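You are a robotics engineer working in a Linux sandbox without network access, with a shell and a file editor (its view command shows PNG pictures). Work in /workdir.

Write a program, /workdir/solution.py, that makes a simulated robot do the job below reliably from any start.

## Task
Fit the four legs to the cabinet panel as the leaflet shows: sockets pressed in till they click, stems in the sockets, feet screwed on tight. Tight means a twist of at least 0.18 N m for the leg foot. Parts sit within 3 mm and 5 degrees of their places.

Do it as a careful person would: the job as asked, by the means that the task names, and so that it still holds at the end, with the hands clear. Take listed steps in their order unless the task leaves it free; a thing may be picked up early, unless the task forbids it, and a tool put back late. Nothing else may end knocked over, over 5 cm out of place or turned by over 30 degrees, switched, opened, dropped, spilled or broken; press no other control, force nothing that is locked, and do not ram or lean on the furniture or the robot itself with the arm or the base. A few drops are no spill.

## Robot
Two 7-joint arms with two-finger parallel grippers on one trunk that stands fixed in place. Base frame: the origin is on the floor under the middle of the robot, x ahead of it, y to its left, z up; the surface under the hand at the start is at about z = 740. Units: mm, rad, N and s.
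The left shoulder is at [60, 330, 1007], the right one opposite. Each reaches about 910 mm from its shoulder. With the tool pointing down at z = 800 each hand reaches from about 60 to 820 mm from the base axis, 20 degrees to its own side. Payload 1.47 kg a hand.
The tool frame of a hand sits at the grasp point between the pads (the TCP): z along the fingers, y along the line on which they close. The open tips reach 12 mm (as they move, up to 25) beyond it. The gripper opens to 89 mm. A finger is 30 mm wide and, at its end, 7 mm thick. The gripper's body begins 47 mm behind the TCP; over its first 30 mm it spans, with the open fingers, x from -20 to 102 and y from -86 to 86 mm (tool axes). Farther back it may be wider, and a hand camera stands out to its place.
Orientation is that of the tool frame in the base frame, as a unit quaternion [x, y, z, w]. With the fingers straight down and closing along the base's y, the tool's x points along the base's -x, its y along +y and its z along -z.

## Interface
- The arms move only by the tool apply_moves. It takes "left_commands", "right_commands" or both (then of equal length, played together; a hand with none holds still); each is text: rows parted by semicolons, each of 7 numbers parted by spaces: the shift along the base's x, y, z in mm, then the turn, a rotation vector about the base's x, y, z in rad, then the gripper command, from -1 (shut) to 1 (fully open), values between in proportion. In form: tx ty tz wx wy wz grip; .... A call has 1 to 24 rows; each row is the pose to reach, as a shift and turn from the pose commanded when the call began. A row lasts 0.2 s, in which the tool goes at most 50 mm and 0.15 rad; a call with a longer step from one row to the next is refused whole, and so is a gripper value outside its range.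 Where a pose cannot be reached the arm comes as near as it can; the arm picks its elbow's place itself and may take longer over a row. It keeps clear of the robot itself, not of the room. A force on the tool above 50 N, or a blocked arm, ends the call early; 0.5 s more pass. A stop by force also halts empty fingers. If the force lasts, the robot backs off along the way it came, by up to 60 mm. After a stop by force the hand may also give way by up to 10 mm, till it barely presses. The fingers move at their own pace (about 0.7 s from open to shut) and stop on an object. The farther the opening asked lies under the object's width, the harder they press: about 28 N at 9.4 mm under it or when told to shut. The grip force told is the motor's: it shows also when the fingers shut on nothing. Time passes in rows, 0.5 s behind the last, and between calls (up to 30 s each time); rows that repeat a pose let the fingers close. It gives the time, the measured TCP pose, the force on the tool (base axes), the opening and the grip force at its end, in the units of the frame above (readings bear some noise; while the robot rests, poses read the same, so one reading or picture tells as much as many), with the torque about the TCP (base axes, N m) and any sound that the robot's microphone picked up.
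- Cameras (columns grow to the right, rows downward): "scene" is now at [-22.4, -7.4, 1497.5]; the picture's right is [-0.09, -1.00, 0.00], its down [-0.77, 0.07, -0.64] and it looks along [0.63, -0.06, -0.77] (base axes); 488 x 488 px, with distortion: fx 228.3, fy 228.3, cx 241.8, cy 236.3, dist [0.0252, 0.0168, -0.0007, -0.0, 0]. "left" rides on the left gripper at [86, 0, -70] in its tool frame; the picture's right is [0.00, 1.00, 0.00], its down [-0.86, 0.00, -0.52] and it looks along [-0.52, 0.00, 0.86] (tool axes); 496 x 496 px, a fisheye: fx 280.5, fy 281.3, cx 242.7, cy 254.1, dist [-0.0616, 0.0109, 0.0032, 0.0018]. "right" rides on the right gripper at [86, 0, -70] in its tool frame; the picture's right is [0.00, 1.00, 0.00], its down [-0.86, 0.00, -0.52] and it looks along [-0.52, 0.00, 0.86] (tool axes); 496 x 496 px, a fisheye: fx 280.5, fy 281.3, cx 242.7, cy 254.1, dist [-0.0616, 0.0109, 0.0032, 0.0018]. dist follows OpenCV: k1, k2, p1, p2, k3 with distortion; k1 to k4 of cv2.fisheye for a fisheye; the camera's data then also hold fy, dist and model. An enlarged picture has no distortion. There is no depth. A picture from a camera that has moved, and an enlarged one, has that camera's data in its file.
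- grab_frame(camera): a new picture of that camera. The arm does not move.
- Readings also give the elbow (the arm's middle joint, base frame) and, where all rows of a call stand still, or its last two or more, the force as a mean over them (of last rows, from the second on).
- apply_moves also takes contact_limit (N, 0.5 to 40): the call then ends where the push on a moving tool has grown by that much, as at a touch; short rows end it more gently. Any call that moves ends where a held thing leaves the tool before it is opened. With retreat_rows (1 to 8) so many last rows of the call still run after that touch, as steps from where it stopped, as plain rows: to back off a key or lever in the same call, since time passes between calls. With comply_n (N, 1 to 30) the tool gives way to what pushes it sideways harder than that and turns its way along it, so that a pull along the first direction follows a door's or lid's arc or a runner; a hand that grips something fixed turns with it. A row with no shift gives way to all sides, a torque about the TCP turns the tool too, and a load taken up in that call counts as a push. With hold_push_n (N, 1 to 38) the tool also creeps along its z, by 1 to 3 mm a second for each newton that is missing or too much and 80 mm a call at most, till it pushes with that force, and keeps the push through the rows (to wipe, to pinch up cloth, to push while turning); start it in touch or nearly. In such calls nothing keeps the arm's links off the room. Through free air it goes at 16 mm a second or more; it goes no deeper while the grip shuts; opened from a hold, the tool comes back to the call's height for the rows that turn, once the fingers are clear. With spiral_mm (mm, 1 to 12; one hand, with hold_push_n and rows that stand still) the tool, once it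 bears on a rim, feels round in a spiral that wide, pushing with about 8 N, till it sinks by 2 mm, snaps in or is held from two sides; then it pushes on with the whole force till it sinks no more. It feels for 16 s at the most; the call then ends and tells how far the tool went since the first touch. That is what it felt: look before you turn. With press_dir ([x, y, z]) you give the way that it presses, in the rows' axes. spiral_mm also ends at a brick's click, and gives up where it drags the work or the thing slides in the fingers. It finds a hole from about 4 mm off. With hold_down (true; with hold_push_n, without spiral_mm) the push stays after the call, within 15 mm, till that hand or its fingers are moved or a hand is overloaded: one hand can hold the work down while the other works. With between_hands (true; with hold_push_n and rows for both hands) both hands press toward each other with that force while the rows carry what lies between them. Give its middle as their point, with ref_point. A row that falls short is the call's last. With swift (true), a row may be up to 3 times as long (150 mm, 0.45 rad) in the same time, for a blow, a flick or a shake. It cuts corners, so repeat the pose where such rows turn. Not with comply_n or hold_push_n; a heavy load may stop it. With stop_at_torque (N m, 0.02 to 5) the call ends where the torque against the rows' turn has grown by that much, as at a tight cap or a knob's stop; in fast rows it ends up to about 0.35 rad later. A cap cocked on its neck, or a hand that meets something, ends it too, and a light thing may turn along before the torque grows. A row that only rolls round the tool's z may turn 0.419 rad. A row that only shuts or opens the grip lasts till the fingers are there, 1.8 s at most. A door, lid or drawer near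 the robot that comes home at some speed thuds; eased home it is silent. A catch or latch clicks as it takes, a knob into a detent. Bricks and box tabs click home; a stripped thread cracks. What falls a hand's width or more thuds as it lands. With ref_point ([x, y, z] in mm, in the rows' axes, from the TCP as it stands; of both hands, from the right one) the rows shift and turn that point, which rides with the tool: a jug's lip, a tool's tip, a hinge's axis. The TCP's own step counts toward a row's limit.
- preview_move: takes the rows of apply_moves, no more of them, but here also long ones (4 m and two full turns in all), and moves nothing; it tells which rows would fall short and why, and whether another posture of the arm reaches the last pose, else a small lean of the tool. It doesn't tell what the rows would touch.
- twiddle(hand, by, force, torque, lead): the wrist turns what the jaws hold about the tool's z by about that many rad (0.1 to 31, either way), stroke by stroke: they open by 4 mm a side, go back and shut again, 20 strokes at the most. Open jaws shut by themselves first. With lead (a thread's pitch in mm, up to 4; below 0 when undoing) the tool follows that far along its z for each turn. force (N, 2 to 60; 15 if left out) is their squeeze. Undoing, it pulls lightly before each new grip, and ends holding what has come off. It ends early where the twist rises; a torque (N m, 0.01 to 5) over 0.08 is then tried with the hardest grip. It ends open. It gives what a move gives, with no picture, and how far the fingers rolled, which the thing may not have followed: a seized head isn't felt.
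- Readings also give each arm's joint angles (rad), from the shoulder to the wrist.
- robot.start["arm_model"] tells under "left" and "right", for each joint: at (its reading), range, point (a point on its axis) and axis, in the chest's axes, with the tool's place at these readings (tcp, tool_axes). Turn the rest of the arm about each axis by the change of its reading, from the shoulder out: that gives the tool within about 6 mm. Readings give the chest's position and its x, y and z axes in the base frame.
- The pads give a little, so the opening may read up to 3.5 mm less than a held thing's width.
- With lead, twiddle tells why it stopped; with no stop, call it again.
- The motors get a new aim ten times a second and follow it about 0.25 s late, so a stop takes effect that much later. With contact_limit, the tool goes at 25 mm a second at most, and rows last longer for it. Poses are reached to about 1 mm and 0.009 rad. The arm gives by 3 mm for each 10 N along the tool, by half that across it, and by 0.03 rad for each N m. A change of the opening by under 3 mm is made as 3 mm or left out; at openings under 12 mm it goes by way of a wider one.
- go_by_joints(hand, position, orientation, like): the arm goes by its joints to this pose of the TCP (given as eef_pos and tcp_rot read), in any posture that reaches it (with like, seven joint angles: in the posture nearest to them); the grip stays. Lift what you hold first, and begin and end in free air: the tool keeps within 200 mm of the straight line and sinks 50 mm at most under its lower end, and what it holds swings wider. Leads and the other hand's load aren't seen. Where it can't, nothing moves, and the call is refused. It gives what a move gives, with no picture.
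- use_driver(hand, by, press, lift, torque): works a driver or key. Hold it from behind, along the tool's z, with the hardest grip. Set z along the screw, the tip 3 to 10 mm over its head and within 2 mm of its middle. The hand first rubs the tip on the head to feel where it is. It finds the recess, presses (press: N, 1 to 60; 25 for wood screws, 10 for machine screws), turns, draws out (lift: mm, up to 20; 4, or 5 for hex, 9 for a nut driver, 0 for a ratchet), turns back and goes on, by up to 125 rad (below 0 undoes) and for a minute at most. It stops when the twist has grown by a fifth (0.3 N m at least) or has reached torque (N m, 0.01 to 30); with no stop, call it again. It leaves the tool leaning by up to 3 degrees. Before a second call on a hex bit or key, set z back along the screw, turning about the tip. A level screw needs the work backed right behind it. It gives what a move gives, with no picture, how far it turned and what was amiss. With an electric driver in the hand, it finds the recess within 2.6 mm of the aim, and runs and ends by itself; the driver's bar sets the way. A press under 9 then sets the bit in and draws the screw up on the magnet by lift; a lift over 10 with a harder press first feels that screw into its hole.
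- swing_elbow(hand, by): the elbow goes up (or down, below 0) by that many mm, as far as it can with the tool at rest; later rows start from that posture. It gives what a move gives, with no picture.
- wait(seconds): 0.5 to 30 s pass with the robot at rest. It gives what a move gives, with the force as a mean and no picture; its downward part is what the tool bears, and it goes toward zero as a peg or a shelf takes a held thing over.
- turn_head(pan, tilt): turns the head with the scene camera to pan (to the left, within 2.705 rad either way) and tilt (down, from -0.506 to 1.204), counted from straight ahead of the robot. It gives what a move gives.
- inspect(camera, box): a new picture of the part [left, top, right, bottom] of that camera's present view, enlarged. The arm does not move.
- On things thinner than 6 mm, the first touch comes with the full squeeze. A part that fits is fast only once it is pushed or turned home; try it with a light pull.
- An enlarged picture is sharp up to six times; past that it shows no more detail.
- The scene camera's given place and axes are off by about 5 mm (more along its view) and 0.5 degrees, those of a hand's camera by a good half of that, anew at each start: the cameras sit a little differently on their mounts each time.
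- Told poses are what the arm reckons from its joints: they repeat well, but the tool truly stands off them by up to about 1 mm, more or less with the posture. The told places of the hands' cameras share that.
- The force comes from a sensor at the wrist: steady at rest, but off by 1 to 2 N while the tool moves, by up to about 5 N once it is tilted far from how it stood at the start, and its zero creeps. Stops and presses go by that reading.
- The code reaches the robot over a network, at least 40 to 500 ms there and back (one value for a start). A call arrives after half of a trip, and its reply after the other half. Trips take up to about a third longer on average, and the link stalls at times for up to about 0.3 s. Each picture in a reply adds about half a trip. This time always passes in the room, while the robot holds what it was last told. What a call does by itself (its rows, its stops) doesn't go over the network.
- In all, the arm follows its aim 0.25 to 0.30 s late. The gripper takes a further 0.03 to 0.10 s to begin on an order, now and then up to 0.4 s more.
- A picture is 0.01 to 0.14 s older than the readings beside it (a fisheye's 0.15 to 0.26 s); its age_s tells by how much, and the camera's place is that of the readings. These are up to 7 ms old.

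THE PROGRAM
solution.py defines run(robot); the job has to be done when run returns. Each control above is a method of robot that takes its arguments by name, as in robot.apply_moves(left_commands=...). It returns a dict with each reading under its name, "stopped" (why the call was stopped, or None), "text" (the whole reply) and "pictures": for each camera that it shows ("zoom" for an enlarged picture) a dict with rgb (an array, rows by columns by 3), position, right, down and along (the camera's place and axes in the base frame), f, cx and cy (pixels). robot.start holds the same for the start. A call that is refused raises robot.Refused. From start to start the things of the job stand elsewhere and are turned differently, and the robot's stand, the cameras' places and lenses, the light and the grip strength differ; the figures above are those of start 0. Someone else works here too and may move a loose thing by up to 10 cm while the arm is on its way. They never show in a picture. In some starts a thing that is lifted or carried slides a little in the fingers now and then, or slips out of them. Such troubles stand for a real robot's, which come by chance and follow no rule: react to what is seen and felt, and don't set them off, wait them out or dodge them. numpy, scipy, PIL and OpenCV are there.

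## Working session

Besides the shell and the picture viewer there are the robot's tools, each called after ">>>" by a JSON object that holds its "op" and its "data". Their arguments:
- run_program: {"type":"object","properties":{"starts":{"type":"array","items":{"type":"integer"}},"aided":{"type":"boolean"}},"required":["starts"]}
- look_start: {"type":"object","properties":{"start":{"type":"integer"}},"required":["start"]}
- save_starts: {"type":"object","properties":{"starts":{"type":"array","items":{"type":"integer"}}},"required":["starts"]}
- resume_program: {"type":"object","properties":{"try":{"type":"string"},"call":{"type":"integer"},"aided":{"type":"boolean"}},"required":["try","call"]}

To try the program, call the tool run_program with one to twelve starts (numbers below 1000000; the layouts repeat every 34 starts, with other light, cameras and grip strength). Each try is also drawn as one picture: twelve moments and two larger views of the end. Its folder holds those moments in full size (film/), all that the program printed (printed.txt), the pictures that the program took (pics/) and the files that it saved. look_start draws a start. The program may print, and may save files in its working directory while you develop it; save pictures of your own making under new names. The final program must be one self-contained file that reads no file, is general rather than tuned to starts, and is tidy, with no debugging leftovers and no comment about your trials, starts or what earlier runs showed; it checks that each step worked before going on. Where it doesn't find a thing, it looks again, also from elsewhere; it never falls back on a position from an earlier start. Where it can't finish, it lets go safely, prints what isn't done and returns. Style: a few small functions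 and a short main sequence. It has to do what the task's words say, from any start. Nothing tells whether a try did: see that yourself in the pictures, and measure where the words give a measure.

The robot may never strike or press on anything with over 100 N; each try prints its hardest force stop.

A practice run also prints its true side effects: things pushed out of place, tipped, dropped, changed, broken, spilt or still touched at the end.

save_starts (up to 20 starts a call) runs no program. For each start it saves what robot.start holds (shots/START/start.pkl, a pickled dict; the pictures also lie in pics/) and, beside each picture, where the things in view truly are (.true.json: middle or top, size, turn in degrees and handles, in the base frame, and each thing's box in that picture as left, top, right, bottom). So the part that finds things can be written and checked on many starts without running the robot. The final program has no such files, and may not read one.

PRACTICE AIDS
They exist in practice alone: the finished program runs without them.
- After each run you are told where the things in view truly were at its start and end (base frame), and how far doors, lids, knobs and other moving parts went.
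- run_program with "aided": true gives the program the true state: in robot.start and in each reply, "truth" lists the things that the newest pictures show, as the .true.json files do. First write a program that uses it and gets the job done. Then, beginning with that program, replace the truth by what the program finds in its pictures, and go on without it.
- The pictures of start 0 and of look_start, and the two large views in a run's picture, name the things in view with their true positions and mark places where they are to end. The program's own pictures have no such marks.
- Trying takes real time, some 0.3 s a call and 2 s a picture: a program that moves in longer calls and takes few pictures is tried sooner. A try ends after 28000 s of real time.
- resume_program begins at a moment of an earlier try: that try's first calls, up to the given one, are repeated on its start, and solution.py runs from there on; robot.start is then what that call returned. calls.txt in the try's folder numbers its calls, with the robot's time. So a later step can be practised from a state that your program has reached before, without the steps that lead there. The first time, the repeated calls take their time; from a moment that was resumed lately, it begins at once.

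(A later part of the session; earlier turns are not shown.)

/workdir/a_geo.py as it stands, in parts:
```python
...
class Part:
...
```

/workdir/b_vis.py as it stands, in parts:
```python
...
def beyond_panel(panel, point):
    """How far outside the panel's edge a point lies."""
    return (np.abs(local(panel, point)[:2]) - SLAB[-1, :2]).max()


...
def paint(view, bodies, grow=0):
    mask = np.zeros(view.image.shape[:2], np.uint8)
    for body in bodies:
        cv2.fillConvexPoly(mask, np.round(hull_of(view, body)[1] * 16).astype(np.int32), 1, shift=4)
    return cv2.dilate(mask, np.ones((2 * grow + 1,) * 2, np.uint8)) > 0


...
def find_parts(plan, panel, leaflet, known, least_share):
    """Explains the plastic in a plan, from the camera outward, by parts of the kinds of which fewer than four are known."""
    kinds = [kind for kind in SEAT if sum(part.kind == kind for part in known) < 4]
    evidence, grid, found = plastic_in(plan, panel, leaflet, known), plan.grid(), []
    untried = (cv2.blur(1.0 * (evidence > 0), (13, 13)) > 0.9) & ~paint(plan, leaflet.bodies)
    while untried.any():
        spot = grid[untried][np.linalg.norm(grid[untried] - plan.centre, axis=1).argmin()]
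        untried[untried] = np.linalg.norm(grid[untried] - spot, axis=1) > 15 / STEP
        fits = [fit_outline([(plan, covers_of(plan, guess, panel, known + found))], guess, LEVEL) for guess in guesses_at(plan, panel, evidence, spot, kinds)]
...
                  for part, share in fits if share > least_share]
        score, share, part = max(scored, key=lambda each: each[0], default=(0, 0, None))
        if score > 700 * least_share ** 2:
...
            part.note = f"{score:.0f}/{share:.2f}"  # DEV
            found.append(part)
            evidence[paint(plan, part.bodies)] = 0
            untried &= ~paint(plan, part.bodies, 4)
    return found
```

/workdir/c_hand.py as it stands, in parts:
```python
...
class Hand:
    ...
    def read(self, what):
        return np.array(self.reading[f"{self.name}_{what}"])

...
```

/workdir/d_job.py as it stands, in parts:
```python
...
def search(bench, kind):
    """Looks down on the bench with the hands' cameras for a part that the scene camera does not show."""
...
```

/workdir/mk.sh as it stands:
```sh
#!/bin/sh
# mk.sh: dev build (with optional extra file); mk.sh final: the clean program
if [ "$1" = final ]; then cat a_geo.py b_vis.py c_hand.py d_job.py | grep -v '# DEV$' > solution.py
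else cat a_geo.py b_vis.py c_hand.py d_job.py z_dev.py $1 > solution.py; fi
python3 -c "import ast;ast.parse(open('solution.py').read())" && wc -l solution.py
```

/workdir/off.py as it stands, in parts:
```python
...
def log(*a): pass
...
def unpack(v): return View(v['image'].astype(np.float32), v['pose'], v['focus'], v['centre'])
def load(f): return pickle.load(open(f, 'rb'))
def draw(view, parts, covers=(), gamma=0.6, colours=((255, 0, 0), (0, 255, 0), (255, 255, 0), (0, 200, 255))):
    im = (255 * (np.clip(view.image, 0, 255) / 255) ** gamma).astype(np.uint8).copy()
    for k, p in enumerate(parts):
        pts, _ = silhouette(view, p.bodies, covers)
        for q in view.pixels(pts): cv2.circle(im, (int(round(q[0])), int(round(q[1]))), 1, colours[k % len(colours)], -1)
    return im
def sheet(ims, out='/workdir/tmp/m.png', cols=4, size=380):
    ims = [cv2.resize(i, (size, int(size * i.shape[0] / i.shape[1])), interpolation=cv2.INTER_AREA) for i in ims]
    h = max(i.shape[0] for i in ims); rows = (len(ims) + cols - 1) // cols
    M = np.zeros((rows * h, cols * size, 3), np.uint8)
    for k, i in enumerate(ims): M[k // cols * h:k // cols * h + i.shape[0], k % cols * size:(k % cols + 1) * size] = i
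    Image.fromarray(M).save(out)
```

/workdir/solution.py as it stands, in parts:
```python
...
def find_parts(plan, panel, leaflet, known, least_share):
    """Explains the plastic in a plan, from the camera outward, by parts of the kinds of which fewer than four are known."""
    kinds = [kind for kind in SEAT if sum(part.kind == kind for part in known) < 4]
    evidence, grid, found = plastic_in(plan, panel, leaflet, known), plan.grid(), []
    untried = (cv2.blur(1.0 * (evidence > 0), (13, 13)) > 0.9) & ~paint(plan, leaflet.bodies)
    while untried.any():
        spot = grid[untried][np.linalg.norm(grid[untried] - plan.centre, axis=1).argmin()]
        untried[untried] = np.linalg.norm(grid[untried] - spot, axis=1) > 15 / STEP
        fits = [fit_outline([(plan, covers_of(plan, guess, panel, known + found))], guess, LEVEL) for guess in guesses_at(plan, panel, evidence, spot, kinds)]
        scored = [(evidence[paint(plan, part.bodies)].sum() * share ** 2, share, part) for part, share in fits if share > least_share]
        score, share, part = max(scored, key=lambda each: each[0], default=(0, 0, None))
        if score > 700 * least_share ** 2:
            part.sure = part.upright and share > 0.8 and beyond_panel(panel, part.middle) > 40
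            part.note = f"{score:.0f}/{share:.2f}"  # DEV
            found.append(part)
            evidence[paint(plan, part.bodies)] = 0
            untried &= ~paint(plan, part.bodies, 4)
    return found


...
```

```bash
def pick_up(bench, hand, part, for_fitting):
    part.sure, grip = False, best_grip(bench, hand, part, for_fitting)[1]
    hand.opening = 89
    bench.travel(hand, hand.lifted(raised(backed_off(grip.pose), 55), bench.safe_height - 30))
    look_closely(bench, hand, part)
    best = best_grip(bench, hand, part, for_fitting)
    if not best:
        raise Trouble(f"there is no room to grip the {part.kind}")
    hand.grasp = grip = best[1]
    log_grip(hand, part, grip)  # DEV
    hand.opening = grip.opening
    hand.move(hand.within_reach(frame(hand.pose[:3, 3], grip.pose[:3, :3])), backed_off(grip.pose))
    hand.creep(grip.pose)
    hand.grip(0)
    show(hand, "gripped")  # DEV
    if not hand.holding or not -6 < hand.read("finger_gap") - grip.gap < 4:
        raise Trouble(f"the grip missed the {part.kind}")
    bench.loose.remove(part)
    hand.load = Part(part.kind, np.linalg.inv(hand.pose) @ part.pose)


def measure_load(hand, view):
    """Measures how the held part lies in the fingers; tells whether that is still as it was gripped."""
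    sights, held, axes = [(view, hand.covers)], hand.held, hand.pose[:3, :3]
    seen, share = best_fit(sights, [held], [2, 2, 2, 0, 0, 0.1], 3, axes)
    slid = [Part(held.kind, hand.pose @ frame([x, 0, z], turn([0, tilt, 0])) @ hand.load.pose) for x, z, tilt in product((-6, 0, 6), (-5, 0, 8), (-0.15, 0, 0.15))]
    loosely, better = best_fit(sights, slid, [6, 2, 6, 0, 0.15, 0.1], 4, axes) if share < 0.9 else (seen, share)
    log_fit("held", sights, held, seen, share)  # DEV
    log_fit("slid?", sights, held, loosely, better) if share < 0.9 else None  # DEV
    if not hand.holding:
        raise Trouble(f"the {held.kind} has slipped out of the fingers")
    if better > 0.5:
        hand.load.pose = np.linalg.inv(hand.pose) @ (loosely if better > share + 0.12 else seen).pose
    return max(share, better) > 0.55 and np.hypot(*hand.load.pose[:2, 3]) < 4 and hand.load.pose[2, 2] < -np.cos(0.04)


def let_go(hand):
    """Opens the fingers and draws them back, clear of the part."""
    hand.load = None
    hand.grip(hand.grasp.opening)
    hand.move(hand.within_reach(backed_off(hand.pose)), hand.within_reach(raised(backed_off(hand.pose), 25)))


def set_down(bench, hand):
    """Sets the held part down on a free spot, by touch."""
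    bench.carry(hand, raised(resting_pose(bench, hand), 14))
    measure_load(hand, hand.look(bounds(hand.held.points, 15)))
    axis = hand.held.pose[:3, 2]
    if 0.8 < axis[2] < 0.999:
        righting = Rotation.align_vectors([UP], [axis])[0].as_matrix()
        hand.move(frame(hand.held.middle, righting) @ frame(-hand.held.middle) @ hand.pose)
    if hand.play([raised(hand.pose, -step) for step in range(2, 41, 2)], contact_limit=2.5) or not hand.holding:
        raise Trouble(f"the {hand.load.kind} did not come to stand")
    part = hand.held
    show(hand, "set down")  # DEV
    if part.pose[2, 2] > 0.98:
        level = PANEL if beyond_panel(bench.panel, part.middle) < 0 else TABLE
        part = Part(part.kind, frame([*part.pose[:2, 3], level], about_z(heading(part.pose[:3, 0]))))
        part.sure = True
    bench.loose.append(part)
    let_go(hand)


# ---------------------------------------------------------------- fitting

def measure_seat(bench, hand, view, corner):
    """The pose that the held part is to have, from the holes or the part that it goes into."""
    kind = hand.load.kind
    seat = bench.seat(corner, kind)
    if kind == "socket":
        spots, numbers = match_holes(holes_in(view, place(bench.panel, CORNERS[corner]), (30, 50), 0.2), bench.panel)
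        found, shift = len(numbers) >= 2, (spots - place(bench.panel, HOLES[numbers])).sum(0) / max(len(numbers), 1)
        log("   holes", numbers, shift)  # DEV
    else:
        *lower, below = bench.legs[corner].values()
        sights = [(view, hand.covers + hand.held.bodies + [part.bodies[1] for part in lower])]
        seen, share = fit_outline(sights, below, [3, 3, 0, 0, 0, 0], 4)
        log_fit("seat", sights, below, seen, share)  # DEV
        found, shift = share > 0.55, (seen.pose - seat)[:3, 3] * [1, 1, 0]
    if not found:
        raise Trouble(f"the place for the {kind} was not seen")
    return frame(shift) @ seat


def tool_over(hand, seat):
    """The pose of the tool, fingers down, that puts the held part at its seat with the wrist well within its range."""
    yaw = heading(seat[:3, 3] - hand.shoulder) + np.pi
    yaw += wrap(heading(seat[:3, 0]) - heading(tool_axes(yaw) @ hand.load.pose[:3, 0]), SYMMETRY[hand.load.kind])
    return frame(seat[:3, 3] - tool_axes(yaw) @ hand.load.pose[:3, 3], tool_axes(yaw))


def line_up(bench, hand, corner):
    """Brings the held part to just over its place; returns its pose when fitted."""
    kind = hand.load.kind
    seat = bench.seat(corner, kind)
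    bench.carry(hand, hand.within_reach(raised(tool_over(hand, seat), DEPTH[kind] + 50)))
    view = hand.look(np.vstack([bounds(hand.held.points, [8, 8, 0]), place(seat, box([-42, -30, -SEAT[kind] * 0.4], [42, 30, DEPTH[kind]]))]))
    if not measure_load(hand, view):
        raise Trouble(f"the {kind} has slid in the fingers")
    seat = measure_seat(bench, hand, view, corner)
    goal = raised(tool_over(hand, seat), DEPTH[kind] + 3)
    hand.move(hand.within_reach(raised(goal, 12)))
    hand.creep(goal)
    show(hand, "lined up")  # DEV
    return seat


def proud(hand, seat):
    """How far the held part stands above its seat."""
    return (hand.held.pose - seat)[2, 3]


def press_socket(hand, seat):
    hand.press(10, 2)
    if proud(hand, seat) > 9.3:
        hand.press(12, 1, spiral_mm=3)
    if proud(hand, seat) < 9.3:
        hand.press(38, 3)
    hand.press(1, 2.4)


def insert_stem(hand, seat):
    hand.press(8, 3)
    if proud(hand, seat) > 16:
        hand.press(10, 1, spiral_mm=3)
    if 1.5 < proud(hand, seat) < 16:
        hand.press(22, 3)
    hand.press(1, 1.4)


def regrip(hand):
    """Lets go of the foot, turns the wrist back and takes the foot again."""
    hand.press(1, 0.8)
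    hand.grip(hand.grasp.gap + 14)
    hand.spin(-2.85 - hand.roll, 0.41)
    hand.grip(0)


def tighten(hand, zero):
    """Turns on in small steps; tells whether the twist, read at rest, has come well over the 0.18 N m asked."""
    for _ in range(14):
        hand.spin(0.035, 0.1)
        show(hand, "tighten")  # DEV
        if hand.read("moment")[2] - zero > 0.255:
            return True
    return False


def screw_foot(hand, seat):
    zero = hand.read("moment")[2]
    hand.press(5, 1.6)
    if proud(hand, seat) > 14.5:
        hand.press(8, 1, spiral_mm=3)
    for _ in range(10):
        if hand.roll > 2.0:
            regrip(hand)
        if not hand.spin(min(2.6 - hand.roll, 5.7), 0.24, hold_push_n=4, stop_at_torque=0.11) and tighten(hand, zero):
            return
    raise Trouble("the foot did not come tight")


def sits_home(bench, hand, part):
    """Whether the hand's camera shows a fitted part at the height of its seat."""
    view = hand.look(bounds(part.points, [15, 15, 0]))
    sights = [(view, hand.covers)]
    seen, share = best_fit(sights, [Part(part.kind, raised(part.pose, lift)) for lift in (0, 5, 12)], [0.3, 0.3, 8, 0, 0, 0], 4)
    log_fit("home?", sights, part, seen, share)  # DEV
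    return share > 0.5 and abs((seen.pose - part.pose)[2, 3]) < 2.5


def fit(bench, hand):
    """Fits the held part: where it stands if it is started at a corner already, or else at the next corner of this hand."""
    kind = hand.load.kind
    offsets = {corner: (hand.held.pose - bench.seat(corner, kind))[:3, 3] for corner in bench.lacking(kind)}
    started = [corner for corner, offset in offsets.items() if np.hypot(*offset[:2]) < 3 and offset[2] < DEPTH[kind] - 1.5]
    corner = (started + corners_for(bench, hand, kind))[0]
    seat = frame(offsets[corner] * [1, 1, 0]) @ bench.seat(corner, kind) if started else line_up(bench, hand, corner)
    try:
        {"socket": press_socket, "stem": insert_stem, "foot": screw_foot}[kind](hand, seat)
        log("   proud", proud(hand, seat))  # DEV
    finally:
        let_go(hand)
    if not sits_home(bench, hand, Part(kind, seat)):
        raise Trouble(f"the {kind} did not go home")
    bench.legs[corner][kind] = Part(kind, seat)


def move_one(bench, kind):
    """Fits one more part of a kind, or sets one down so that it can be fitted: more upright, or in reach of the right hand."""
    if not any(part.kind == kind for part in bench.loose):
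        search(bench, kind)
    for part in [part for part in bench.loose if part.kind == kind and not part.sure]:
        examine(bench, part)
    hand, part, for_fitting = choose_move(bench, kind)
    log("MOVE", hand.name, kind, part.middle, "fit" if for_fitting else "relay")  # DEV
    pick_up(bench, hand, part, for_fitting)
    if for_fitting:
        fit(bench, hand)
    else:
        set_down(bench, hand)


def free_hands(bench):
    """After a trouble: sets down a part that is still held, and opens the fingers."""
    for hand in bench.hands:
        if hand.load and hand.holding:
            set_down(bench, hand)
        elif not hand.parked and hand.grasp:
            let_go(hand)


def fit_all(bench, kind):
    """Fits the four parts of a kind, and looks at the bench anew whenever a step has not worked."""
    troubles = 0
    survey(bench)
    for _ in range(30):
        try:
            move_one(bench, kind)
        except Trouble as trouble:
            log("TROUBLE", trouble)  # DEV
            troubles += 1
            free_hands(bench)
            if troubles > 8:
                raise
            survey(bench)
        if not bench.lacking(kind):
            return
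    raise Trouble(f"a {kind} could not be brought to its place")


def run(robot):
    bench = Bench(robot)
    try:
        take_bearings(bench)
        for kind in SEAT:
            fit_all(bench, kind)
    except Trouble as trouble:
        print(f"Not done: {trouble}. Still to fit:", ", ".join(f"{len(bench.lacking(kind))} x {kind}" for kind in SEAT))
    bench.park()
    log_end(bench)  # DEV
E
cat > z_dev.py <<'E'


import pickle, time, re
np.set_printoptions(precision=1, suppress=True, linewidth=200, floatmode='maxprec')
T0 = time.time()
LOG = open('log.txt', 'w', buffering=1); JLOG = open('joints.txt', 'w', buffering=1)
DEV = dict(truth=[], n=0, t=0, calls=0, data=[], drop={}, drops=0)
def log(*a):
    print(f"[{DEV['calls']} {DEV['t']:.0f}s]", *[round(float(x), 2) if isinstance(x, (float, np.floating)) else x for x in a], file=LOG)
def show(h, tag='', quiet=False):
    r = h.reading; n = h.name
    extra = [l.split('; the commanded')[0][:150] for l in r['text'].split('\n') if not l.startswith(('left_', 'right_', 'left j', 'right j', 'chest', 'head', 't:', 'truth', 'stops so far'))]
    print(DEV['calls'], n[0], np.round(r[n + '_eef_pos']), np.array2string(np.array(r[n + '_joint angles']), precision=2), r[n + '_elbow'], file=JLOG)
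    if quiet and not extra and not r['stopped']: return
    R = h.pose[:3, :3] @ np.diag([-1, 1, -1])
    log('  .' if not (quiet and (extra or r['stopped'])) else '  !', tag, n[0], r[n + '_eef_pos'], 'ypr', Rotation.from_matrix(R).as_euler('ZYX', degrees=True).round(1), 'roll %.2f' % h.roll, 'F', r[n + '_contact_force'], 'M', r[n + '_moment'], 'gap', r[n + '_finger_gap'], r[n + '_grip_force'], extra or '')
def pack(v): return dict(image=np.clip(v.image, 0, 255).astype(np.uint8), pose=v.pose, focus=v.focus, centre=v.centre)
def tilt_of(p): return np.degrees(np.arccos(np.clip(p.pose[2, 2], -1, 1)))
def near_truth(part):
    ts = [t for t in DEV['truth'] if part.kind in t['name'] and 'leaflet' not in t['name']]
    if not ts: return ''
    t = min(ts, key=lambda t: np.linalg.norm(part.middle - t['centre']))
    return f"err {part.middle - t['centre']} true tilt {t['tilt']}"
def keep(name, **d):
    DEV['n'] += 1
    pickle.dump(dict(d, truth=DEV['truth']), open(f"d{DEV['n']:03d}_{name}.pkl", 'wb'))
def state(bench): return dict(panel=bench.panel, leaflet=bench.leaflet.pose, legs=[{k: p.pose for k, p in leg.items()} for leg in bench.legs], loose=[(p.kind, p.pose, p.sure) for p in bench.loose])
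def log_fit(tag, sights, before, seen, share):
    keep(tag.strip('?') + '_' + seen.kind, sights=[(pack(v), c) for v, c in sights], before=before.pose, seen=seen.pose, kind=seen.kind)
    log('  ', tag, DEV['n'], seen.kind, seen.middle, 'moved', seen.middle - before.middle, 'tilt %.1f' % tilt_of(seen), 'share %.2f' % share, near_truth(seen))
def log_examine(bench, sights, plan, before, seen, share):
    keep('examine_' + seen.kind, sights=[(pack(v), c) for v, c in sights], plan=pack(plan), before=before.pose, seen=seen.pose, kind=seen.kind, **state(bench))
    log('EXAMINE', DEV['n'], seen.kind, seen.middle, 'moved', seen.middle - before.middle, 'tilt %.0f -> %.1f' % (tilt_of(before), tilt_of(seen)), 'share %.2f' % share, near_truth(seen))
def log_grip(hand, part, grip):
    a = grip.pose[:3, :3].T @ part.pose[:3, 2]
    log('   grip lean %.0f slope %.0f pitch %.0f roll %.1f gap %d/%d slack %.0f' % (np.degrees(np.arccos(min(-grip.pose[2, 2], 1))), np.degrees(np.arcsin(grip.pose[2, 1])), np.degrees(np.arctan2(a[0], -a[2])), hand.roll_at(grip.pose), grip.gap, grip.opening, hand.slack(grip.pose)), 'bite %.0f' % (tip_reach(grip.gap) - local(grip.pose, place(part.pose, UP * GRIP_HEIGHT[part.kind]))[2]))
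def log_survey(bench, plan):
    keep('survey', view=pack(plan), **state(bench))
    log('SURVEY', DEV['n'], 'loose', len(bench.loose), 'all', len(bench.parts), '; '.join(f"{p.kind[:3]} {p.middle.round().astype(int)} t{tilt_of(p):.0f} {getattr(p, 'note', '')}" for p in bench.loose if not p.sure),
        '| truly astray:', [(t['name'][4:7], t['centre'], t['tilt']) for t in DEV['truth'] if 'leaflet' not in t['name'] and (t['tilt'] > 3 or min([99] + [np.linalg.norm(p.middle - t['centre']) for p in bench.parts]) > 6)] or '')
def log_end(bench):
    bench.scene.robot.grab_frame(camera='scene')
    log('END', f'{time.time() - T0:.0f} s real', 'fitted', len(bench.parts) - len(bench.loose))
class Spy:
    def __init__(self, robot): self.robot = robot
    def __getattr__(self, name):
        f = getattr(self.robot, name)
        if name in ('start', 'Refused'): return f
        def call(**k):
            DEV['calls'] += 1
            r = f(**k)
            DEV['t'] = r.get('t', DEV['t'])
            if r.get('pictures'): DEV['truth'] = r.get('truth', [])
            return r
        return call
real_run = run
def run(robot):
    DEV['rng'] = np.random.default_rng(int(abs(np.sum(robot.start['pictures']['scene']['rgb'][::7, ::7].astype(int)))) + DEV.get('seed', 0))
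    real_run(Spy(robot))
real_follow = Hand.follow
def follow(self, rows, **options):
    """practice only: opens the fingers on the way, to try the recovery"""
    if self.load and not options and len(rows) > 8 and DEV['drop'].get(self.load.kind, 0) > 0 and DEV['rng'].random() < DEV.get('chance', 0.5):
        DEV['drop'][self.load.kind] -= 1
        k = int(min(DEV['rng'].uniform(3, len(rows) * 1.2), len(rows)))
        self.play(rows[:k]); log('TEST DROP', self.load.kind, self.held.middle, k, len(rows))
        self.opening = 80; self.play((rows[k:] + rows[-1:])[:3]); self.grip(80); self.grip(0)
        raise Trouble('test drop')
    return real_follow(self, rows, **options)
Hand.follow = follow
E
cat > lg.sh <<'E'
#!/bin/sh
# lg.sh RUN [level]: compact logs. level 0: events; 1: also fits
for d in runs/$1*; do echo "== $d $(tail -n 3 $d/printed.txt | cut -c1-200)"
if [ "${2:-0}" = 0 ]; then grep -v '^\[[^]]*\]    \?[^ !]' $d/log.txt | grep -v 'calibrate\|MOVE.*fit$' | cut -c1-${3:-230}; else grep -v '^\[[^]]*\]   \. ' $d/log.txt | cut -c1-${3:-200}; fi; done
E
chmod +x lg.sh; ./mk.sh
cat > tmp/t9.py <<'E'
import sys; sys.path.insert(0,'/workdir')
from off import *
# detector regression on stored survey plans of the first program
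for f in sorted(glob.glob('/workdir/runs/01[689]*/d001_survey.pkl'))+['/workdir/runs/018_start0/d003_survey.pkl','/workdir/runs/018_start0/d006_survey.pkl']:
    d=load(f); plan=unpack(d['view']); t=time.time()
    leaf=find_leaflet(plan,d['panel'])
    ps=find_parts(plan,d['panel'],leaf,[],0.6); t1=time.time()
    ps2=find_parts(plan,d['panel'],leaf,ps,0.35)
    print(f[14:],len(ps),len(ps2),'%.1f %.1f'%(t1-t,time.time()-t1))
    for p in ps+ps2:
        tr=min([x for x in d['truth'] if 'leaflet' not in x['name']],key=lambda x:np.linalg.norm(p.middle-x['centre']))
        e=np.linalg.norm(p.middle-tr['centre'])
        if e>4 or p.kind not in tr['name'] or not p.sure: print('   ',p.kind,p.middle,p.note,'sure',p.sure,'tilt %.0f'%np.degrees(np.arccos(np.clip(p.pose[2,2],-1,1))),'|',tr['name'],tr['centre'],tr['tilt'])
E
python3 tmp/t9.py
```

```text
1255 solution.py
016_start0/d001_survey.pkl 10 0 6.2 0.8
    stem [ 518.9 -341.   790. ] 1712/0.91 sure False tilt 180 | leg stem [520.0, -342.0, 790.0] 0
    stem [ 775.4 -231.1  790. ] 1351/0.72 sure False tilt 180 | leg stem [767.0, -230.0, 790.0] 0
018_start0/d001_survey.pkl 12 0 7.1 0.0
    stem [ 519.  -340.9  790. ] 1776/0.91 sure False tilt 180 | leg stem [520.0, -342.0, 790.0] 0
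    stem [ 780.2 -232.6  790. ] 1388/0.74 sure False tilt 0 | leg stem [767.0, -230.0, 790.0] 0
019_start2/d001_survey.pkl 12 0 9.4 0.0
    stem [ 460.5 -116.6  790. ] 1774/0.95 sure False tilt 0 | leg stem [461.0, -117.0, 790.0] 0
019_start4/d001_survey.pkl 12 0 6.7 0.0
    stem [ 620.9 -457.7  790. ] 2047/0.85 sure False tilt 180 | leg stem [621.0, -459.0, 790.0] 0
019_start7/d001_survey.pkl 12 0 7.2 0.0
    stem [ 667.1 -279.7  790. ] 1882/0.86 sure False tilt 0 | leg stem [668.0, -279.0, 790.0] 0
018_start0/d003_survey.pkl 12 0 14.9 0.0
    stem [ 518.7 -340.8  790. ] 1687/0.89 sure False tilt 180 | leg stem [520.0, -342.0, 790.0] 0
    socket [547.  286.  759.3] 1380/0.76 sure False tilt 38 | leg socket [551.0, 287.0, 758.0] 180
    stem [ 779.  -232.3  790. ] 1388/0.74 sure False tilt 0 | leg stem [767.0, -230.0, 790.0] 0
018_start0/d006_survey.pkl 12 1 15.3 1.3
    foot [609.5 -43.7 785. ] 961/0.68 sure False tilt 180 | leg socket [608.0, -56.0, 787.0] 0
    socket [547.8 292.8 757.5] 1935/0.89 sure False tilt 180 | leg socket [548.0, 292.0, 758.0] 180
    stem [ 779.6 -232.4  790. ] 1469/0.76 sure False tilt 0 | leg stem [767.0, -230.0, 790.0] 0
    socket [595.1 -66.9 787.5] 258/0.44 sure False tilt 0 | leg socket [608.0, -56.0, 787.0] 0
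```

```bash
cd /workdir && python3 - <<'E'
s=open('b_vis.py').read()
s=s.replace("scored = [(evidence[paint(plan, part.bodies)].sum() * share ** 2, share, part) for part, share in fits if share > least_share]",
"scored = [(evidence[paint(plan, part.bodies)].sum() * share ** 2 * (1.25 if part.upright else 1), share, part)\n                  for part, share in fits if share > least_share]")
s=s.replace("part.sure = part.upright and share > 0.8 and beyond_panel(panel, part.middle) > 40","part.sure = part.upright and share > 0.8 and not known")
open('b_vis.py','w').write(s)
E
python3 tmp/t9.py | cut -c1-150; ./mk.sh
```

```text
016_start0/d001_survey.pkl 10 0 9.0 1.1
    stem [ 775.3 -231.2  790. ] 1667/0.73 sure False tilt 0 | leg stem [767.0, -230.0, 790.0] 0
018_start0/d001_survey.pkl 12 0 9.5 0.0
    stem [ 780.2 -232.6  790. ] 1735/0.74 sure False tilt 0 | leg stem [767.0, -230.0, 790.0] 0
019_start2/d001_survey.pkl 12 0 12.6 0.1
019_start4/d001_survey.pkl 12 0 8.9 0.0
019_start7/d001_survey.pkl 12 0 10.4 0.1
018_start0/d003_survey.pkl 12 0 19.5 0.1
    socket [547.  286.  759.3] 1380/0.76 sure False tilt 38 | leg socket [551.0, 287.0, 758.0] 180
    stem [ 779.  -232.3  790. ] 1735/0.74 sure False tilt 0 | leg stem [767.0, -230.0, 790.0] 0
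018_start0/d006_survey.pkl 12 1 19.2 1.6
    foot [609.5 -43.7 785. ] 961/0.68 sure False tilt 180 | leg socket [608.0, -56.0, 787.0] 0
    socket [547.8 292.8 757.5] 1935/0.89 sure False tilt 180 | leg socket [548.0, 292.0, 758.0] 180
    stem [ 779.6 -232.4  790. ] 1836/0.76 sure False tilt 0 | leg stem [767.0, -230.0, 790.0] 0
    socket [595.1 -66.9 787.5] 322/0.44 sure False tilt 0 | leg socket [608.0, -56.0, 787.0] 0
1256 solution.py
```

>>> {"op": "run_program", "data": {"starts": [1,5,9,10,11,16], "aided": true}}

```text
start 1: the program ran to its end; ended at 1035 s after 503 calls; force stops 0; side effects: none; picture: runs/020_start1/film.png
truly, at the start (base frame, mm): leg stem middle [437.0, -99.0, 790.0], turned -170.0 degrees; leg stem middle [701.0, -506.0, 790.0], turned -170.0 degrees; leg stem middle [874.0, -339.0, 790.0], turned -155.0 degrees; leg stem middle [777.0, -198.0, 790.0], turned 130.0 degrees; leg socket middle [608.0, 228.0, 757.0], turned 48.0 degrees; leg foot middle [775.0, -300.0, 755.0], turned 38.0 degrees; leg socket middle [479.0, 232.0, 757.0], turned 115.0 degrees; leg foot middle [527.0, -492.0, 755.0], turned 162.0 degrees; leg socket middle [755.0, 209.0, 757.0], turned -64.0 degrees; leg foot middle [671.0, -390.0, 755.0], turned -52.0 degrees; leg socket middle [691.0, 373.0, 757.0], turned 123.0 degrees; leg foot middle [533.0, -374.0, 755.0], turned -82.0 degrees
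truly, at the end (base frame, mm): leg stem middle [690.0, 90.0, 825.0], turned -153.0 degrees; leg stem middle [690.0, -190.0, 825.0], turned -153.0 degrees; leg stem middle [540.0, 90.0, 825.0], turned -153.0 degrees; leg stem middle [540.0, -190.0, 825.0], turned 147.0 degrees; leg socket middle [540.0, 90.0, 778.0], turned 90.0 degrees; leg foot middle [690.0, 90.0, 875.0], turned 135.0 degrees; leg socket middle [690.0, -190.0, 778.0], turned 90.0 degrees; leg foot middle [690.0, -190.0, 875.0], turned -165.0 degrees; leg socket middle [540.0, -190.0, 778.0], turned -90.0 degrees; leg foot middle [540.0, 90.0, 875.0], turned -3.0 degrees; leg socket middle [690.0, 90.0, 778.0], turned 90.0 degrees; leg foot middle [540.0, -190.0, 875.0], turned -60.0 degrees

start 5: the program ran to its end; ended at 921 s after 480 calls; force stops 0; side effects: none; picture: runs/020_start5/film.png
truly, at the start (base frame, mm): leg stem middle [440.0, 132.0, 790.0], turned -156.0 degrees; leg stem middle [676.0, -139.0, 790.0], turned -65.0 degrees; leg stem middle [756.0, -203.0, 790.0], turned -2.0 degrees; leg stem middle [782.0, -329.0, 790.0], turned -119.0 degrees; leg socket middle [537.0, 458.0, 757.0], turned -33.0 degrees; leg foot middle [461.0, -200.0, 755.0], turned -99.0 degrees; leg socket middle [449.0, 356.0, 758.0], turned -4.0 degrees; leg foot middle [648.0, -270.0, 755.0], turned -121.0 degrees; leg socket middle [672.0, 459.0, 757.0], turned -1.0 degrees; leg foot middle [564.0, -141.0, 755.0], turned 168.0 degrees; leg socket middle [546.0, 676.0, 757.0], turned 151.0 degrees; leg foot middle [432.0, -38.0, 755.0], turned 168.0 degrees
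truly, at the end (base frame, mm): leg stem middle [690.0, 290.0, 825.0], turned -152.0 degrees; leg stem middle [540.0, 10.0, 825.0], turned -33.0 degrees; leg stem middle [690.0, 10.0, 825.0], turned 27.0 degrees; leg stem middle [540.0, 290.0, 825.0], turned -33.0 degrees; leg socket middle [540.0, 290.0, 778.0], turned -90.0 degrees; leg foot middle [690.0, 290.0, 875.0], turned -49.0 degrees; leg socket middle [540.0, 10.0, 778.0], turned -90.0 degrees; leg foot middle [540.0, 10.0, 876.0], turned -91.0 degrees; leg socket middle [690.0, 10.0, 778.0], turned -90.0 degrees; leg foot middle [540.0, 290.0, 875.0], turned -130.0 degrees; leg socket middle [690.0, 290.0, 778.0], turned 90.0 degrees; leg foot middle [690.0, 10.0, 875.0], turned 177.0 degrees

start 9: the program ran to its end; ended at 1107 s after 580 calls; force stops 0; side effects: none; picture: runs/020_start9/film.png
truly, at the start (base frame, mm): leg stem middle [635.0, -180.0, 790.0], turned 102.0 degrees; leg stem middle [685.0, -381.0, 790.0], turned 60.0 degrees; leg stem middle [858.0, -185.0, 790.0], turned -118.0 degrees; leg stem middle [454.0, -377.0, 790.0], turned -70.0 degrees; leg socket middle [468.0, 414.0, 757.0], turned 60.0 degrees; leg foot middle [455.0, 91.0, 755.0], turned -163.0 degrees; leg socket middle [662.0, 564.0, 757.0], turned 68.0 degrees; leg foot middle [752.0, -169.0, 755.0], turned 177.0 degrees; leg socket middle [452.0, 235.0, 758.0], turned -145.0 degrees; leg foot middle [479.0, -198.0, 755.0], turned 117.0 degrees; leg socket middle [603.0, 417.0, 757.0], turned 78.0 degrees; leg foot middle [767.0, -361.0, 755.0], turned -76.0 degrees
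truly, at the end (base frame, mm): leg stem middle [540.0, -40.0, 825.0], turned 147.0 degrees; leg stem middle [690.0, 240.0, 825.0], turned 147.0 degrees; leg stem middle [540.0, 240.0, 825.0], turned -153.0 degrees; leg stem middle [690.0, -40.0, 825.0], turned -33.0 degrees; leg socket middle [540.0, 240.0, 778.0], turned 90.0 degrees; leg foot middle [540.0, 240.0, 875.0], turned -166.0 degrees; leg socket middle [540.0, -40.0, 778.0], turned 90.0 degrees; leg foot middle [539.0, -40.0, 875.0], turned 168.0 degrees; leg socket middle [690.0, -40.0, 778.0], turned 90.0 degrees; leg foot middle [690.0, 240.0, 875.0], turned 169.0 degrees; leg socket middle [690.0, 240.0, 778.0], turned 90.0 degrees; leg foot middle [690.0, -40.0, 875.0], turned -48.0 degrees

start 10: the program ran to its end; ended at 859 s after 450 calls; force stops 0; side effects: none; picture: runs/020_start10/film.png
truly, at the start (base frame, mm): leg stem middle [823.0, -19.0, 790.0], turned 14.0 degrees; leg stem middle [625.0, -54.0, 790.0], turned 113.0 degrees; leg stem middle [632.0, -137.0, 790.0], turned -41.0 degrees; leg stem middle [774.0, -209.0, 790.0], turned -162.0 degrees; leg socket middle [443.0, 446.0, 757.0], turned 114.0 degrees; leg foot middle [434.0, 10.0, 755.0], turned 79.0 degrees; leg socket middle [450.0, 595.0, 757.0], turned 141.0 degrees; leg foot middle [530.0, -65.0, 755.0], turned -10.0 degrees; leg socket middle [579.0, 547.0, 757.0], turned -129.0 degrees; leg foot middle [585.0, -217.0, 755.0], turned -115.0 degrees; leg socket middle [618.0, 655.0, 757.0], turned -176.0 degrees; leg foot middle [446.0, 227.0, 755.0], turned 68.0 degrees
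truly, at the end (base frame, mm): leg stem middle [690.0, 110.0, 825.0], turned 87.0 degrees; leg stem middle [690.0, 390.0, 825.0], turned 147.0 degrees; leg stem middle [540.0, 110.0, 825.0], turned -33.0 degrees; leg stem middle [540.0, 390.0, 825.0], turned -93.0 degrees; leg socket middle [540.0, 110.0, 778.0], turned 90.0 degrees; leg foot middle [690.0, 110.0, 875.0], turned 79.0 degrees; leg socket middle [690.0, 390.0, 778.0], turned 90.0 degrees; leg foot middle [690.0, 390.0, 875.0], turned 45.0 degrees; leg socket middle [540.0, 390.0, 778.0], turned -90.0 degrees; leg foot middle [540.0, 110.0, 875.0], turned -80.0 degrees; leg socket middle [690.0, 110.0, 778.0], turned 90.0 degrees; leg foot middle [540.0, 390.0, 875.0], turned 85.0 degrees

start 11: the program ran to its end; ended at 991 s after 489 calls; force stops 0; side effects: none; picture: runs/020_start11/film.png
truly, at the start (base frame, mm): leg stem middle [553.0, -391.0, 790.0], turned 73.0 degrees; leg stem middle [550.0, -485.0, 790.0], turned -96.0 degrees; leg stem middle [895.0, -390.0, 790.0], turned 176.0 degrees; leg stem middle [752.0, -290.0, 790.0], turned -130.0 degrees; leg socket middle [476.0, 240.0, 757.0], turned -170.0 degrees; leg foot middle [417.0, -186.0, 755.0], turned -69.0 degrees; leg socket middle [543.0, 500.0, 757.0], turned -21.0 degrees; leg foot middle [615.0, -305.0, 755.0], turned 28.0 degrees; leg socket middle [569.0, 297.0, 757.0], turned -1.0 degrees; leg foot middle [729.0, -400.0, 755.0], turned -89.0 degrees; leg socket middle [666.0, 297.0, 757.0], turned 99.0 degrees; leg foot middle [467.0, -303.0, 755.0], turned 67.0 degrees
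truly, at the end (base frame, mm): leg stem middle [690.0, 140.0, 825.0], turned 88.0 degrees; leg stem middle [540.0, -140.0, 825.0], turned -33.0 degrees; leg stem middle [540.0, 140.0, 825.0], turned -93.0 degrees; leg stem middle [690.0, -140.0, 825.0], turned -93.0 degrees; leg socket middle [690.0, -140.0, 778.0], turned 90.0 degrees; leg foot middle [690.0, 140.0, 875.0], turned -20.0 degrees; leg socket middle [540.0, 140.0, 778.0], turned -90.0 degrees; leg foot middle [690.0, -140.0, 875.0], turned 56.0 degrees; leg socket middle [540.0, -140.0, 778.0], turned 90.0 degrees; leg foot middle [540.0, 140.0, 875.0], turned -33.0 degrees; leg socket middle [690.0, 140.0, 778.0], turned 90.0 degrees; leg foot middle [540.0, -140.0, 875.0], turned 97.0 degrees

start 16: the program ran to its end; ended at 1098 s after 501 calls; force stops 1, the hardest at 50 N; side effects: none; picture: runs/020_start16/film.png
truly, at the start (base frame, mm): leg stem middle [857.0, -300.0, 790.0], turned 178.0 degrees; leg stem middle [726.0, -334.0, 790.0], turned 92.0 degrees; leg stem middle [451.0, -311.0, 790.0], turned 126.0 degrees; leg stem middle [798.0, -319.0, 790.0], turned 1.0 degrees; leg socket middle [569.0, 301.0, 757.0], turned 130.0 degrees; leg foot middle [442.0, -197.0, 755.0], turned 63.0 degrees; leg socket middle [721.0, 430.0, 757.0], turned -169.0 degrees; leg foot middle [469.0, -457.0, 755.0], turned 172.0 degrees; leg socket middle [714.0, 241.0, 757.0], turned -54.0 degrees; leg foot middle [549.0, -379.0, 755.0], turned -62.0 degrees; leg socket middle [486.0, 221.0, 757.0], turned -86.0 degrees; leg foot middle [771.0, -448.0, 755.0], turned 156.0 degrees
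truly, at the end (base frame, mm): leg stem middle [690.0, 90.0, 825.0], turned -153.0 degrees; leg stem middle [690.0, -190.0, 825.0], turned 88.0 degrees; leg stem middle [540.0, -190.0, 825.0], turned 147.0 degrees; leg stem middle [540.0, 90.0, 825.0], turned 27.0 degrees; leg socket middle [690.0, 90.0, 778.0], turned 90.0 degrees; leg foot middle [690.0, 90.0, 875.0], turned -145.0 degrees; leg socket middle [540.0, -190.0, 778.0], turned 90.0 degrees; leg foot middle [690.0, -190.0, 875.0], turned -151.0 degrees; leg socket middle [540.0, 90.0, 778.0], turned -90.0 degrees; leg foot middle [540.0, -190.0, 875.0], turned -37.0 degrees; leg socket middle [690.0, -190.0, 778.0], turned -90.0 degrees; leg foot middle [539.0, 90.0, 876.0], turned -154.0 degrees
```

```bash
cd /workdir; ./lg.sh 020 | head -150
```

```text
== runs/020_start1 
[36 70s] SURVEY 1 loose 12 all 12  | truly astray: 
[101 208s] MOVE left socket [753.7 208.8 757.5] relay
[142 286s] SURVEY 16 loose 8 all 12  | truly astray: 
[186 371s] MOVE right stem [ 776.6 -197.7  790. ] relay
[218 429s] MOVE right stem [ 873.9 -339.2  790. ] relay
[256 499s] SURVEY 39 loose 4 all 12  | truly astray: 
[407 838s] MOVE right foot [ 774.9 -299.7  755. ] relay
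[434 893s]   ! play 18  l [651.6, 30.6, 900.4] ypr [154.9   0.1   0.3] roll -0.03 F [-0.5, 0.1, -0.2] M [-0.04, -0.08, -0.01] gap 0.0 15.3 ['stopped in row 10 (left hand): the held thing left the tool']
[434 893s] TROUBLE the left hand was stopped: stopped in row 10 (left hand): the held thing left the tool; the commanded pose is now the measured one
[441 901s] SURVEY 55 loose 1 all 12 foo [633  14 796] t90 1411/0.80 | truly astray: [('foo', [644.0, 15.0, 785.0], 0)]
[450 919s] EXAMINE 56 foot [643.7  15.3 785.2] moved [ 11.1   1.1 -11. ] tilt 90 -> 0.2 share 0.91 err [-0.3  0.3  0.2] true tilt 0
[503 1034s] END 895 s real fitted 12
== runs/020_start10 
[37 61s] SURVEY 1 loose 12 all 12  | truly astray: 
[126 223s] SURVEY 14 loose 8 all 12  | truly astray: 
[169 302s] MOVE right stem [ 775.5 -208.9  790. ] relay
[206 368s] MOVE left stem [823.9 -19.1 790. ] relay
[245 429s] SURVEY 40 loose 4 all 12  | truly astray: 
[450 859s] END 811 s real fitted 12
== runs/020_start11 
[36 66s] SURVEY 1 loose 12 all 12  | truly astray: 
[128 247s] SURVEY 14 loose 8 all 12  | truly astray: 
[159 306s] TROUBLE the stem has slid in the fingers
[170 323s] SURVEY 25 loose 7 all 12  | truly astray: 
[201 384s] TROUBLE the stem has slid in the fingers
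[212 401s] SURVEY 36 loose 6 all 12 ste [618  42 820] t0 2947/0.87 | truly astray: 
[221 417s] EXAMINE 37 stem [618.2  43.2 820.2] moved [-0.2  0.9  0.2] tilt 0 -> 0.1 share 0.92 err [0.2 0.2 0.2] true tilt 0
[240 450s] MOVE right stem [ 895.9 -390.8  790. ] relay
[284 530s] SURVEY 50 loose 4 all 12  | truly astray: 
[489 991s] END 896 s real fitted 12
== runs/020_start16 
[37 74s] SURVEY 1 loose 12 all 12  | truly astray: 
[102 218s] MOVE left socket [719.2 430.1 757.5] relay
[144 303s] SURVEY 16 loose 8 all 12  | truly astray: 
[183 381s] MOVE right stem [ 799.  -318.8  790. ] relay
[216 451s] MOVE right stem [ 857.8 -299.6  790. ] relay
[243 508s] TROUBLE the stem has slid in the fingers
[254 527s] SURVEY 42 loose 5 all 12  | truly astray: 
[279 572s] SURVEY 48 loose 4 all 12  | truly astray: 
[432 940s] MOVE right foot [ 772.6 -447.3  755. ] relay
[501 1097s] END 936 s real fitted 12
== runs/020_start5 
[37 63s] SURVEY 1 loose 12 all 12  | truly astray: 
[126 231s] SURVEY 14 loose 8 all 12  | truly astray: 
[138 253s] TROUBLE the stem has slid in the fingers
[149 268s] SURVEY 20 loose 8 all 12  | truly astray: 
[191 339s] MOVE right stem [ 782.  -329.1  790. ] relay
[227 406s] MOVE right stem [ 756.4 -203.7  790. ] relay
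[271 480s] SURVEY 45 loose 4 all 12  | truly astray: 
[480 921s] END 851 s real fitted 12
== runs/020_start9 
[37 64s] SURVEY 1 loose 12 all 12  | truly astray: 
[99 184s] MOVE right socket [453.8 235.8 757.5] relay
[140 261s] SURVEY 17 loose 8 all 12  | truly astray: 
[171 317s] TROUBLE the stem has slid in the fingers
[182 333s] SURVEY 28 loose 7 all 12  | truly astray: 
[202 368s] MOVE right stem [ 685.5 -381.4  790. ] relay
[239 436s] MOVE right stem [ 859.  -185.1  790. ] relay
[269 495s] TROUBLE the stem has slid in the fingers
[280 511s] SURVEY 49 loose 5 all 12  | truly astray: 
[291 530s] TROUBLE the stem has slid in the fingers
[302 545s] SURVEY 54 loose 5 all 12  | truly astray: 
[313 566s] TROUBLE the stem has slid in the fingers
[324 582s] SURVEY 60 loose 5 all 12  | truly astray: 
[335 602s] TROUBLE the stem has slid in the fingers
[346 618s] SURVEY 66 loose 5 all 12  | truly astray: 
[371 656s] SURVEY 72 loose 4 all 12  | truly astray: 
[580 1107s] END 970 s real fitted 12
```

```bash
cd /workdir && grep -h -B2 "has slid" runs/020*/log.txt | grep -v TROUBLE | grep -v '^--' | cut -c1-170; echo; grep -h "held .* stem\|slid? " runs/020*/log.txt | awk '{for(i=1;i<=NF;i++) if($i=="share") printf "%s:%s ", substr($3,1,1), $(i+1)}'; echo; grep -n "passed its limit\|force on the tool pass" runs/020_start16/log.txt | cut -c1-330; echo; for k in socket stem foot; do echo $k; grep -h "home? .* $k" runs/020*/log.txt | sed 's/.*moved \[\(.*\)\] tilt.*share \([0-9.]*\).*/\1 \2/' | awk '{printf "%s/%s ", $3, $4}'; echo; done
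```

```text
[159 306s]    held 21 stem [ 540.  -141.2  895.6] moved [ 0.  -0.9  0.5] tilt 0.5 share 0.79 err [-0.  -2.2  0.6] true tilt 0
[159 306s]    slid? 22 stem [ 539.3 -141.7  889.4] moved [-0.7 -1.5 -5.7] tilt 3.0 share 0.92 err [-0.7 -2.7 -5.6] true tilt 0
[201 384s]    held 32 stem [539.8 138.9 895. ] moved [-0.1 -1.  -0.4] tilt 0.5 share 0.70 err [-0.2 -2.1  0. ] true tilt 0
[201 384s]    slid? 33 stem [541.1 139.1 888.5] moved [ 1.2 -0.7 -6.9] tilt 6.3 share 0.89 err [ 1.1 -1.9 -6.5] true tilt 0
[243 508s]    held 38 stem [689.4  90.9 895. ] moved [ 0.3  0.1 -0.3] tilt 0.5 share 0.77 err [ 0.4 -0.1  0. ] true tilt 0
[243 508s]    slid? 39 stem [689.3  90.8 890. ] moved [ 0.1  0.1 -5.3] tilt 3.4 share 0.93 err [ 0.3 -0.2 -5. ] true tilt 0
[138 253s]    held 16 stem [689.5 289.6 895.5] moved [-0.   0.4  0.4] tilt 0.6 share 0.68 err [0.5 0.6 0.5] true tilt 0
[138 253s]    slid? 17 stem [688.7 289.7 898.1] moved [-0.8  0.5  3. ] tilt 2.7 share 0.81 err [-0.3  0.7  3.1] true tilt 0
[171 317s]    held 24 stem [540.5 -40.3 895.8] moved [ 0.4 -0.3  0.2] tilt 0.3 share 0.63 err [-0.5 -0.3 -0.2] true tilt 0
[171 317s]    slid? 25 stem [539.8 -41.5 898.1] moved [-0.3 -1.5  2.5] tilt 3.3 share 0.79 err [-1.2 -1.5  2.1] true tilt 0
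[269 495s]    held 45 stem [539.5 240.7 894.8] moved [-0.3  0.1 -0.4] tilt 0.2 share 0.76 err [-0.5 -0.3 -0.2] true tilt 0
[269 495s]    slid? 46 stem [539.  240.7 897.9] moved [-0.9  0.1  2.7] tilt 2.8 share 0.88 err [-1.  -0.3  2.9] true tilt 0
[291 530s]    held 51 stem [539.9 240.2 895.9] moved [-0.1 -0.2  0.6] tilt 0.9 share 0.79 err [-0.1  0.2 -0.1] true tilt 1
[291 530s]    slid? 52 stem [541.5 240.3 893.2] moved [ 1.6 -0.1 -2. ] tilt 4.0 share 0.92 err [ 1.5  0.3 -2.8] true tilt 1
[313 566s]    held 56 stem [539.1 240.2 895. ] moved [0.1 0.2 0.2] tilt 0.5 share 0.76 err [ 0.1  0.2 -0. ] true tilt 0
[313 566s]    slid? 57 stem [538.8 240.2 898.2] moved [-0.2  0.1  3.4] tilt 2.9 share 0.91 err [-0.2  0.2  3.2] true tilt 0
[335 602s]    held 62 stem [540.2 240.5 894.9] moved [ 0.2  0.3 -0.3] tilt 0.6 share 0.72 err [ 0.2  0.5 -0.1] true tilt 1
[335 602s]    slid? 63 stem [541.1 240.3 892.6] moved [ 1.1  0.1 -2.6] tilt 3.2 share 0.87 err [ 1.1  0.3 -2.4] true tilt 1

h:0.96 h:0.73 s:0.80 h:0.97 h:0.79 s:0.85 h:1.00 h:0.91 h:0.66 s:0.75 h:0.70 s:0.79 h:0.22 s:0.65 h:0.72 s:0.73 h:1.00 h:0.64 s:0.74 h:0.81 s:0.88 h:0.79 s:0.92 h:0.89 s:0.91 h:0.88 s:0.94 h:0.70 s:0.89 h:0.82 s:0.91 h:0.73 s:0.75 h:1.00 h:0.86 s:0.91 s:0.95 h:0.75 s:0.77 h:0.72 s:0.76 h:0.80 s:0.88 h:0.69 s:0.79 h:1.00 h:0.77 s:0.93 h:0.82 s:0.89 h:0.74 s:0.85 h:0.68 s:0.81 h:0.69 s:0.82 h:0.77 s:0.79 h:0.89 s:0.91 h:1.00 h:0.74 s:0.82 h:0.92 h:0.71 s:0.80 s:0.99 h:0.81 s:0.84 h:0.63 s:0.79 h:0.81 s:0.85 h:0.77 s:0.82 h:0.26 s:0.81 h:0.79 s:0.87 h:1.00 h:0.76 s:0.88 h:0.85 s:0.91 h:0.79 s:0.92 h:0.90 h:0.76 s:0.91 h:0.81 s:0.87 h:0.72 s:0.87 h:0.86 s:0.88 h:0.80 s:0.90 
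15:[54 120s]   . play 15 {'hold_push_n': 38, 'comply_n': 1.5} r [689.9, -188.5, 800.4] ypr [-179.8    0.5    0. ] roll 0.19 F [2.0, 0.2, -0.8] M [0.05, 0.0, -0.06] gap 38.4 27.7 ['heard: snap', 'stopped in row 5 (right hand): the force on the tool passed its limit at 50 N (the readings are from after the stop)']

socket
0.2/0.98 0.1/0.99 0.1/0.99 0.2/1.00 -0.4/0.99 0./1.00 -0.3/1.00 -0.3/0.99 -0./1.00 -0.2/1.00 -0.3/0.98 -0.2/0.99 -0./1.00 0./0.99 0.4/1.00 -0./0.96 -0.1/0.99 -0.2/1.00 -0.1/1.00 -0.1/0.97 -0./0.98 0.3/0.99 -0./0.98 0.3/0.99 
stem
1.2/0.98 0.8/0.91 -0./0.75 0.3/0.92 0.6/0.85 0.8/0.93 0.8/0.78 0.4/0.90 0.5/0.97 0.7/0.95 0.6/0.95 0.7/0.95 0.7/0.89 0.6/0.91 0.9/0.96 0.9/0.95 0.9/0.93 0.5/0.91 0.6/0.92 0.5/0.96 0.6/0.93 0.8/0.91 0.5/0.98 0.9/0.96 
foot
1./0.99 0.7/0.90 0.9/0.96 0.8/0.99 0.4/1.00 1.5/0.72 0.8/1.00 0.7/0.97 0.5/0.99 0.8/0.99 1.1/1.00 0.7/0.97 0.9/0.95 0.8/0.99 0.6/0.99 0.7/0.93 0.5/1.00 0.9/0.99 1.2/1.00 0.7/1.00 0.3/0.98 0.8/0.98 0.6/0.95 0.8/0.96 
```

```bash
cd /workdir && python3 - <<'E'
from off import *
import re
ims=[]
for run in ['020_start9','020_start11','020_start5','020_start16']:
    L=open(f'runs/{run}/log.txt').read().split('\n')
    for i,l in enumerate(L):
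        if 'has slid' in l and len(ims)<8:
            n=int(re.search(r'held (\d+)',L[i-2]).group(1))
            a=load(glob.glob(f'runs/{run}/d{n:03d}_*')[0]); b=load(glob.glob(f'runs/{run}/d{n+1:03d}_*')[0])
            v,c=a['sights'][0]
            ims.append(draw(unpack(v),[Part('stem',a['seen']),Part('stem',b['seen'])],c))
sheet(ims,cols=4,size=400)
E
```

```text
(no output)
```

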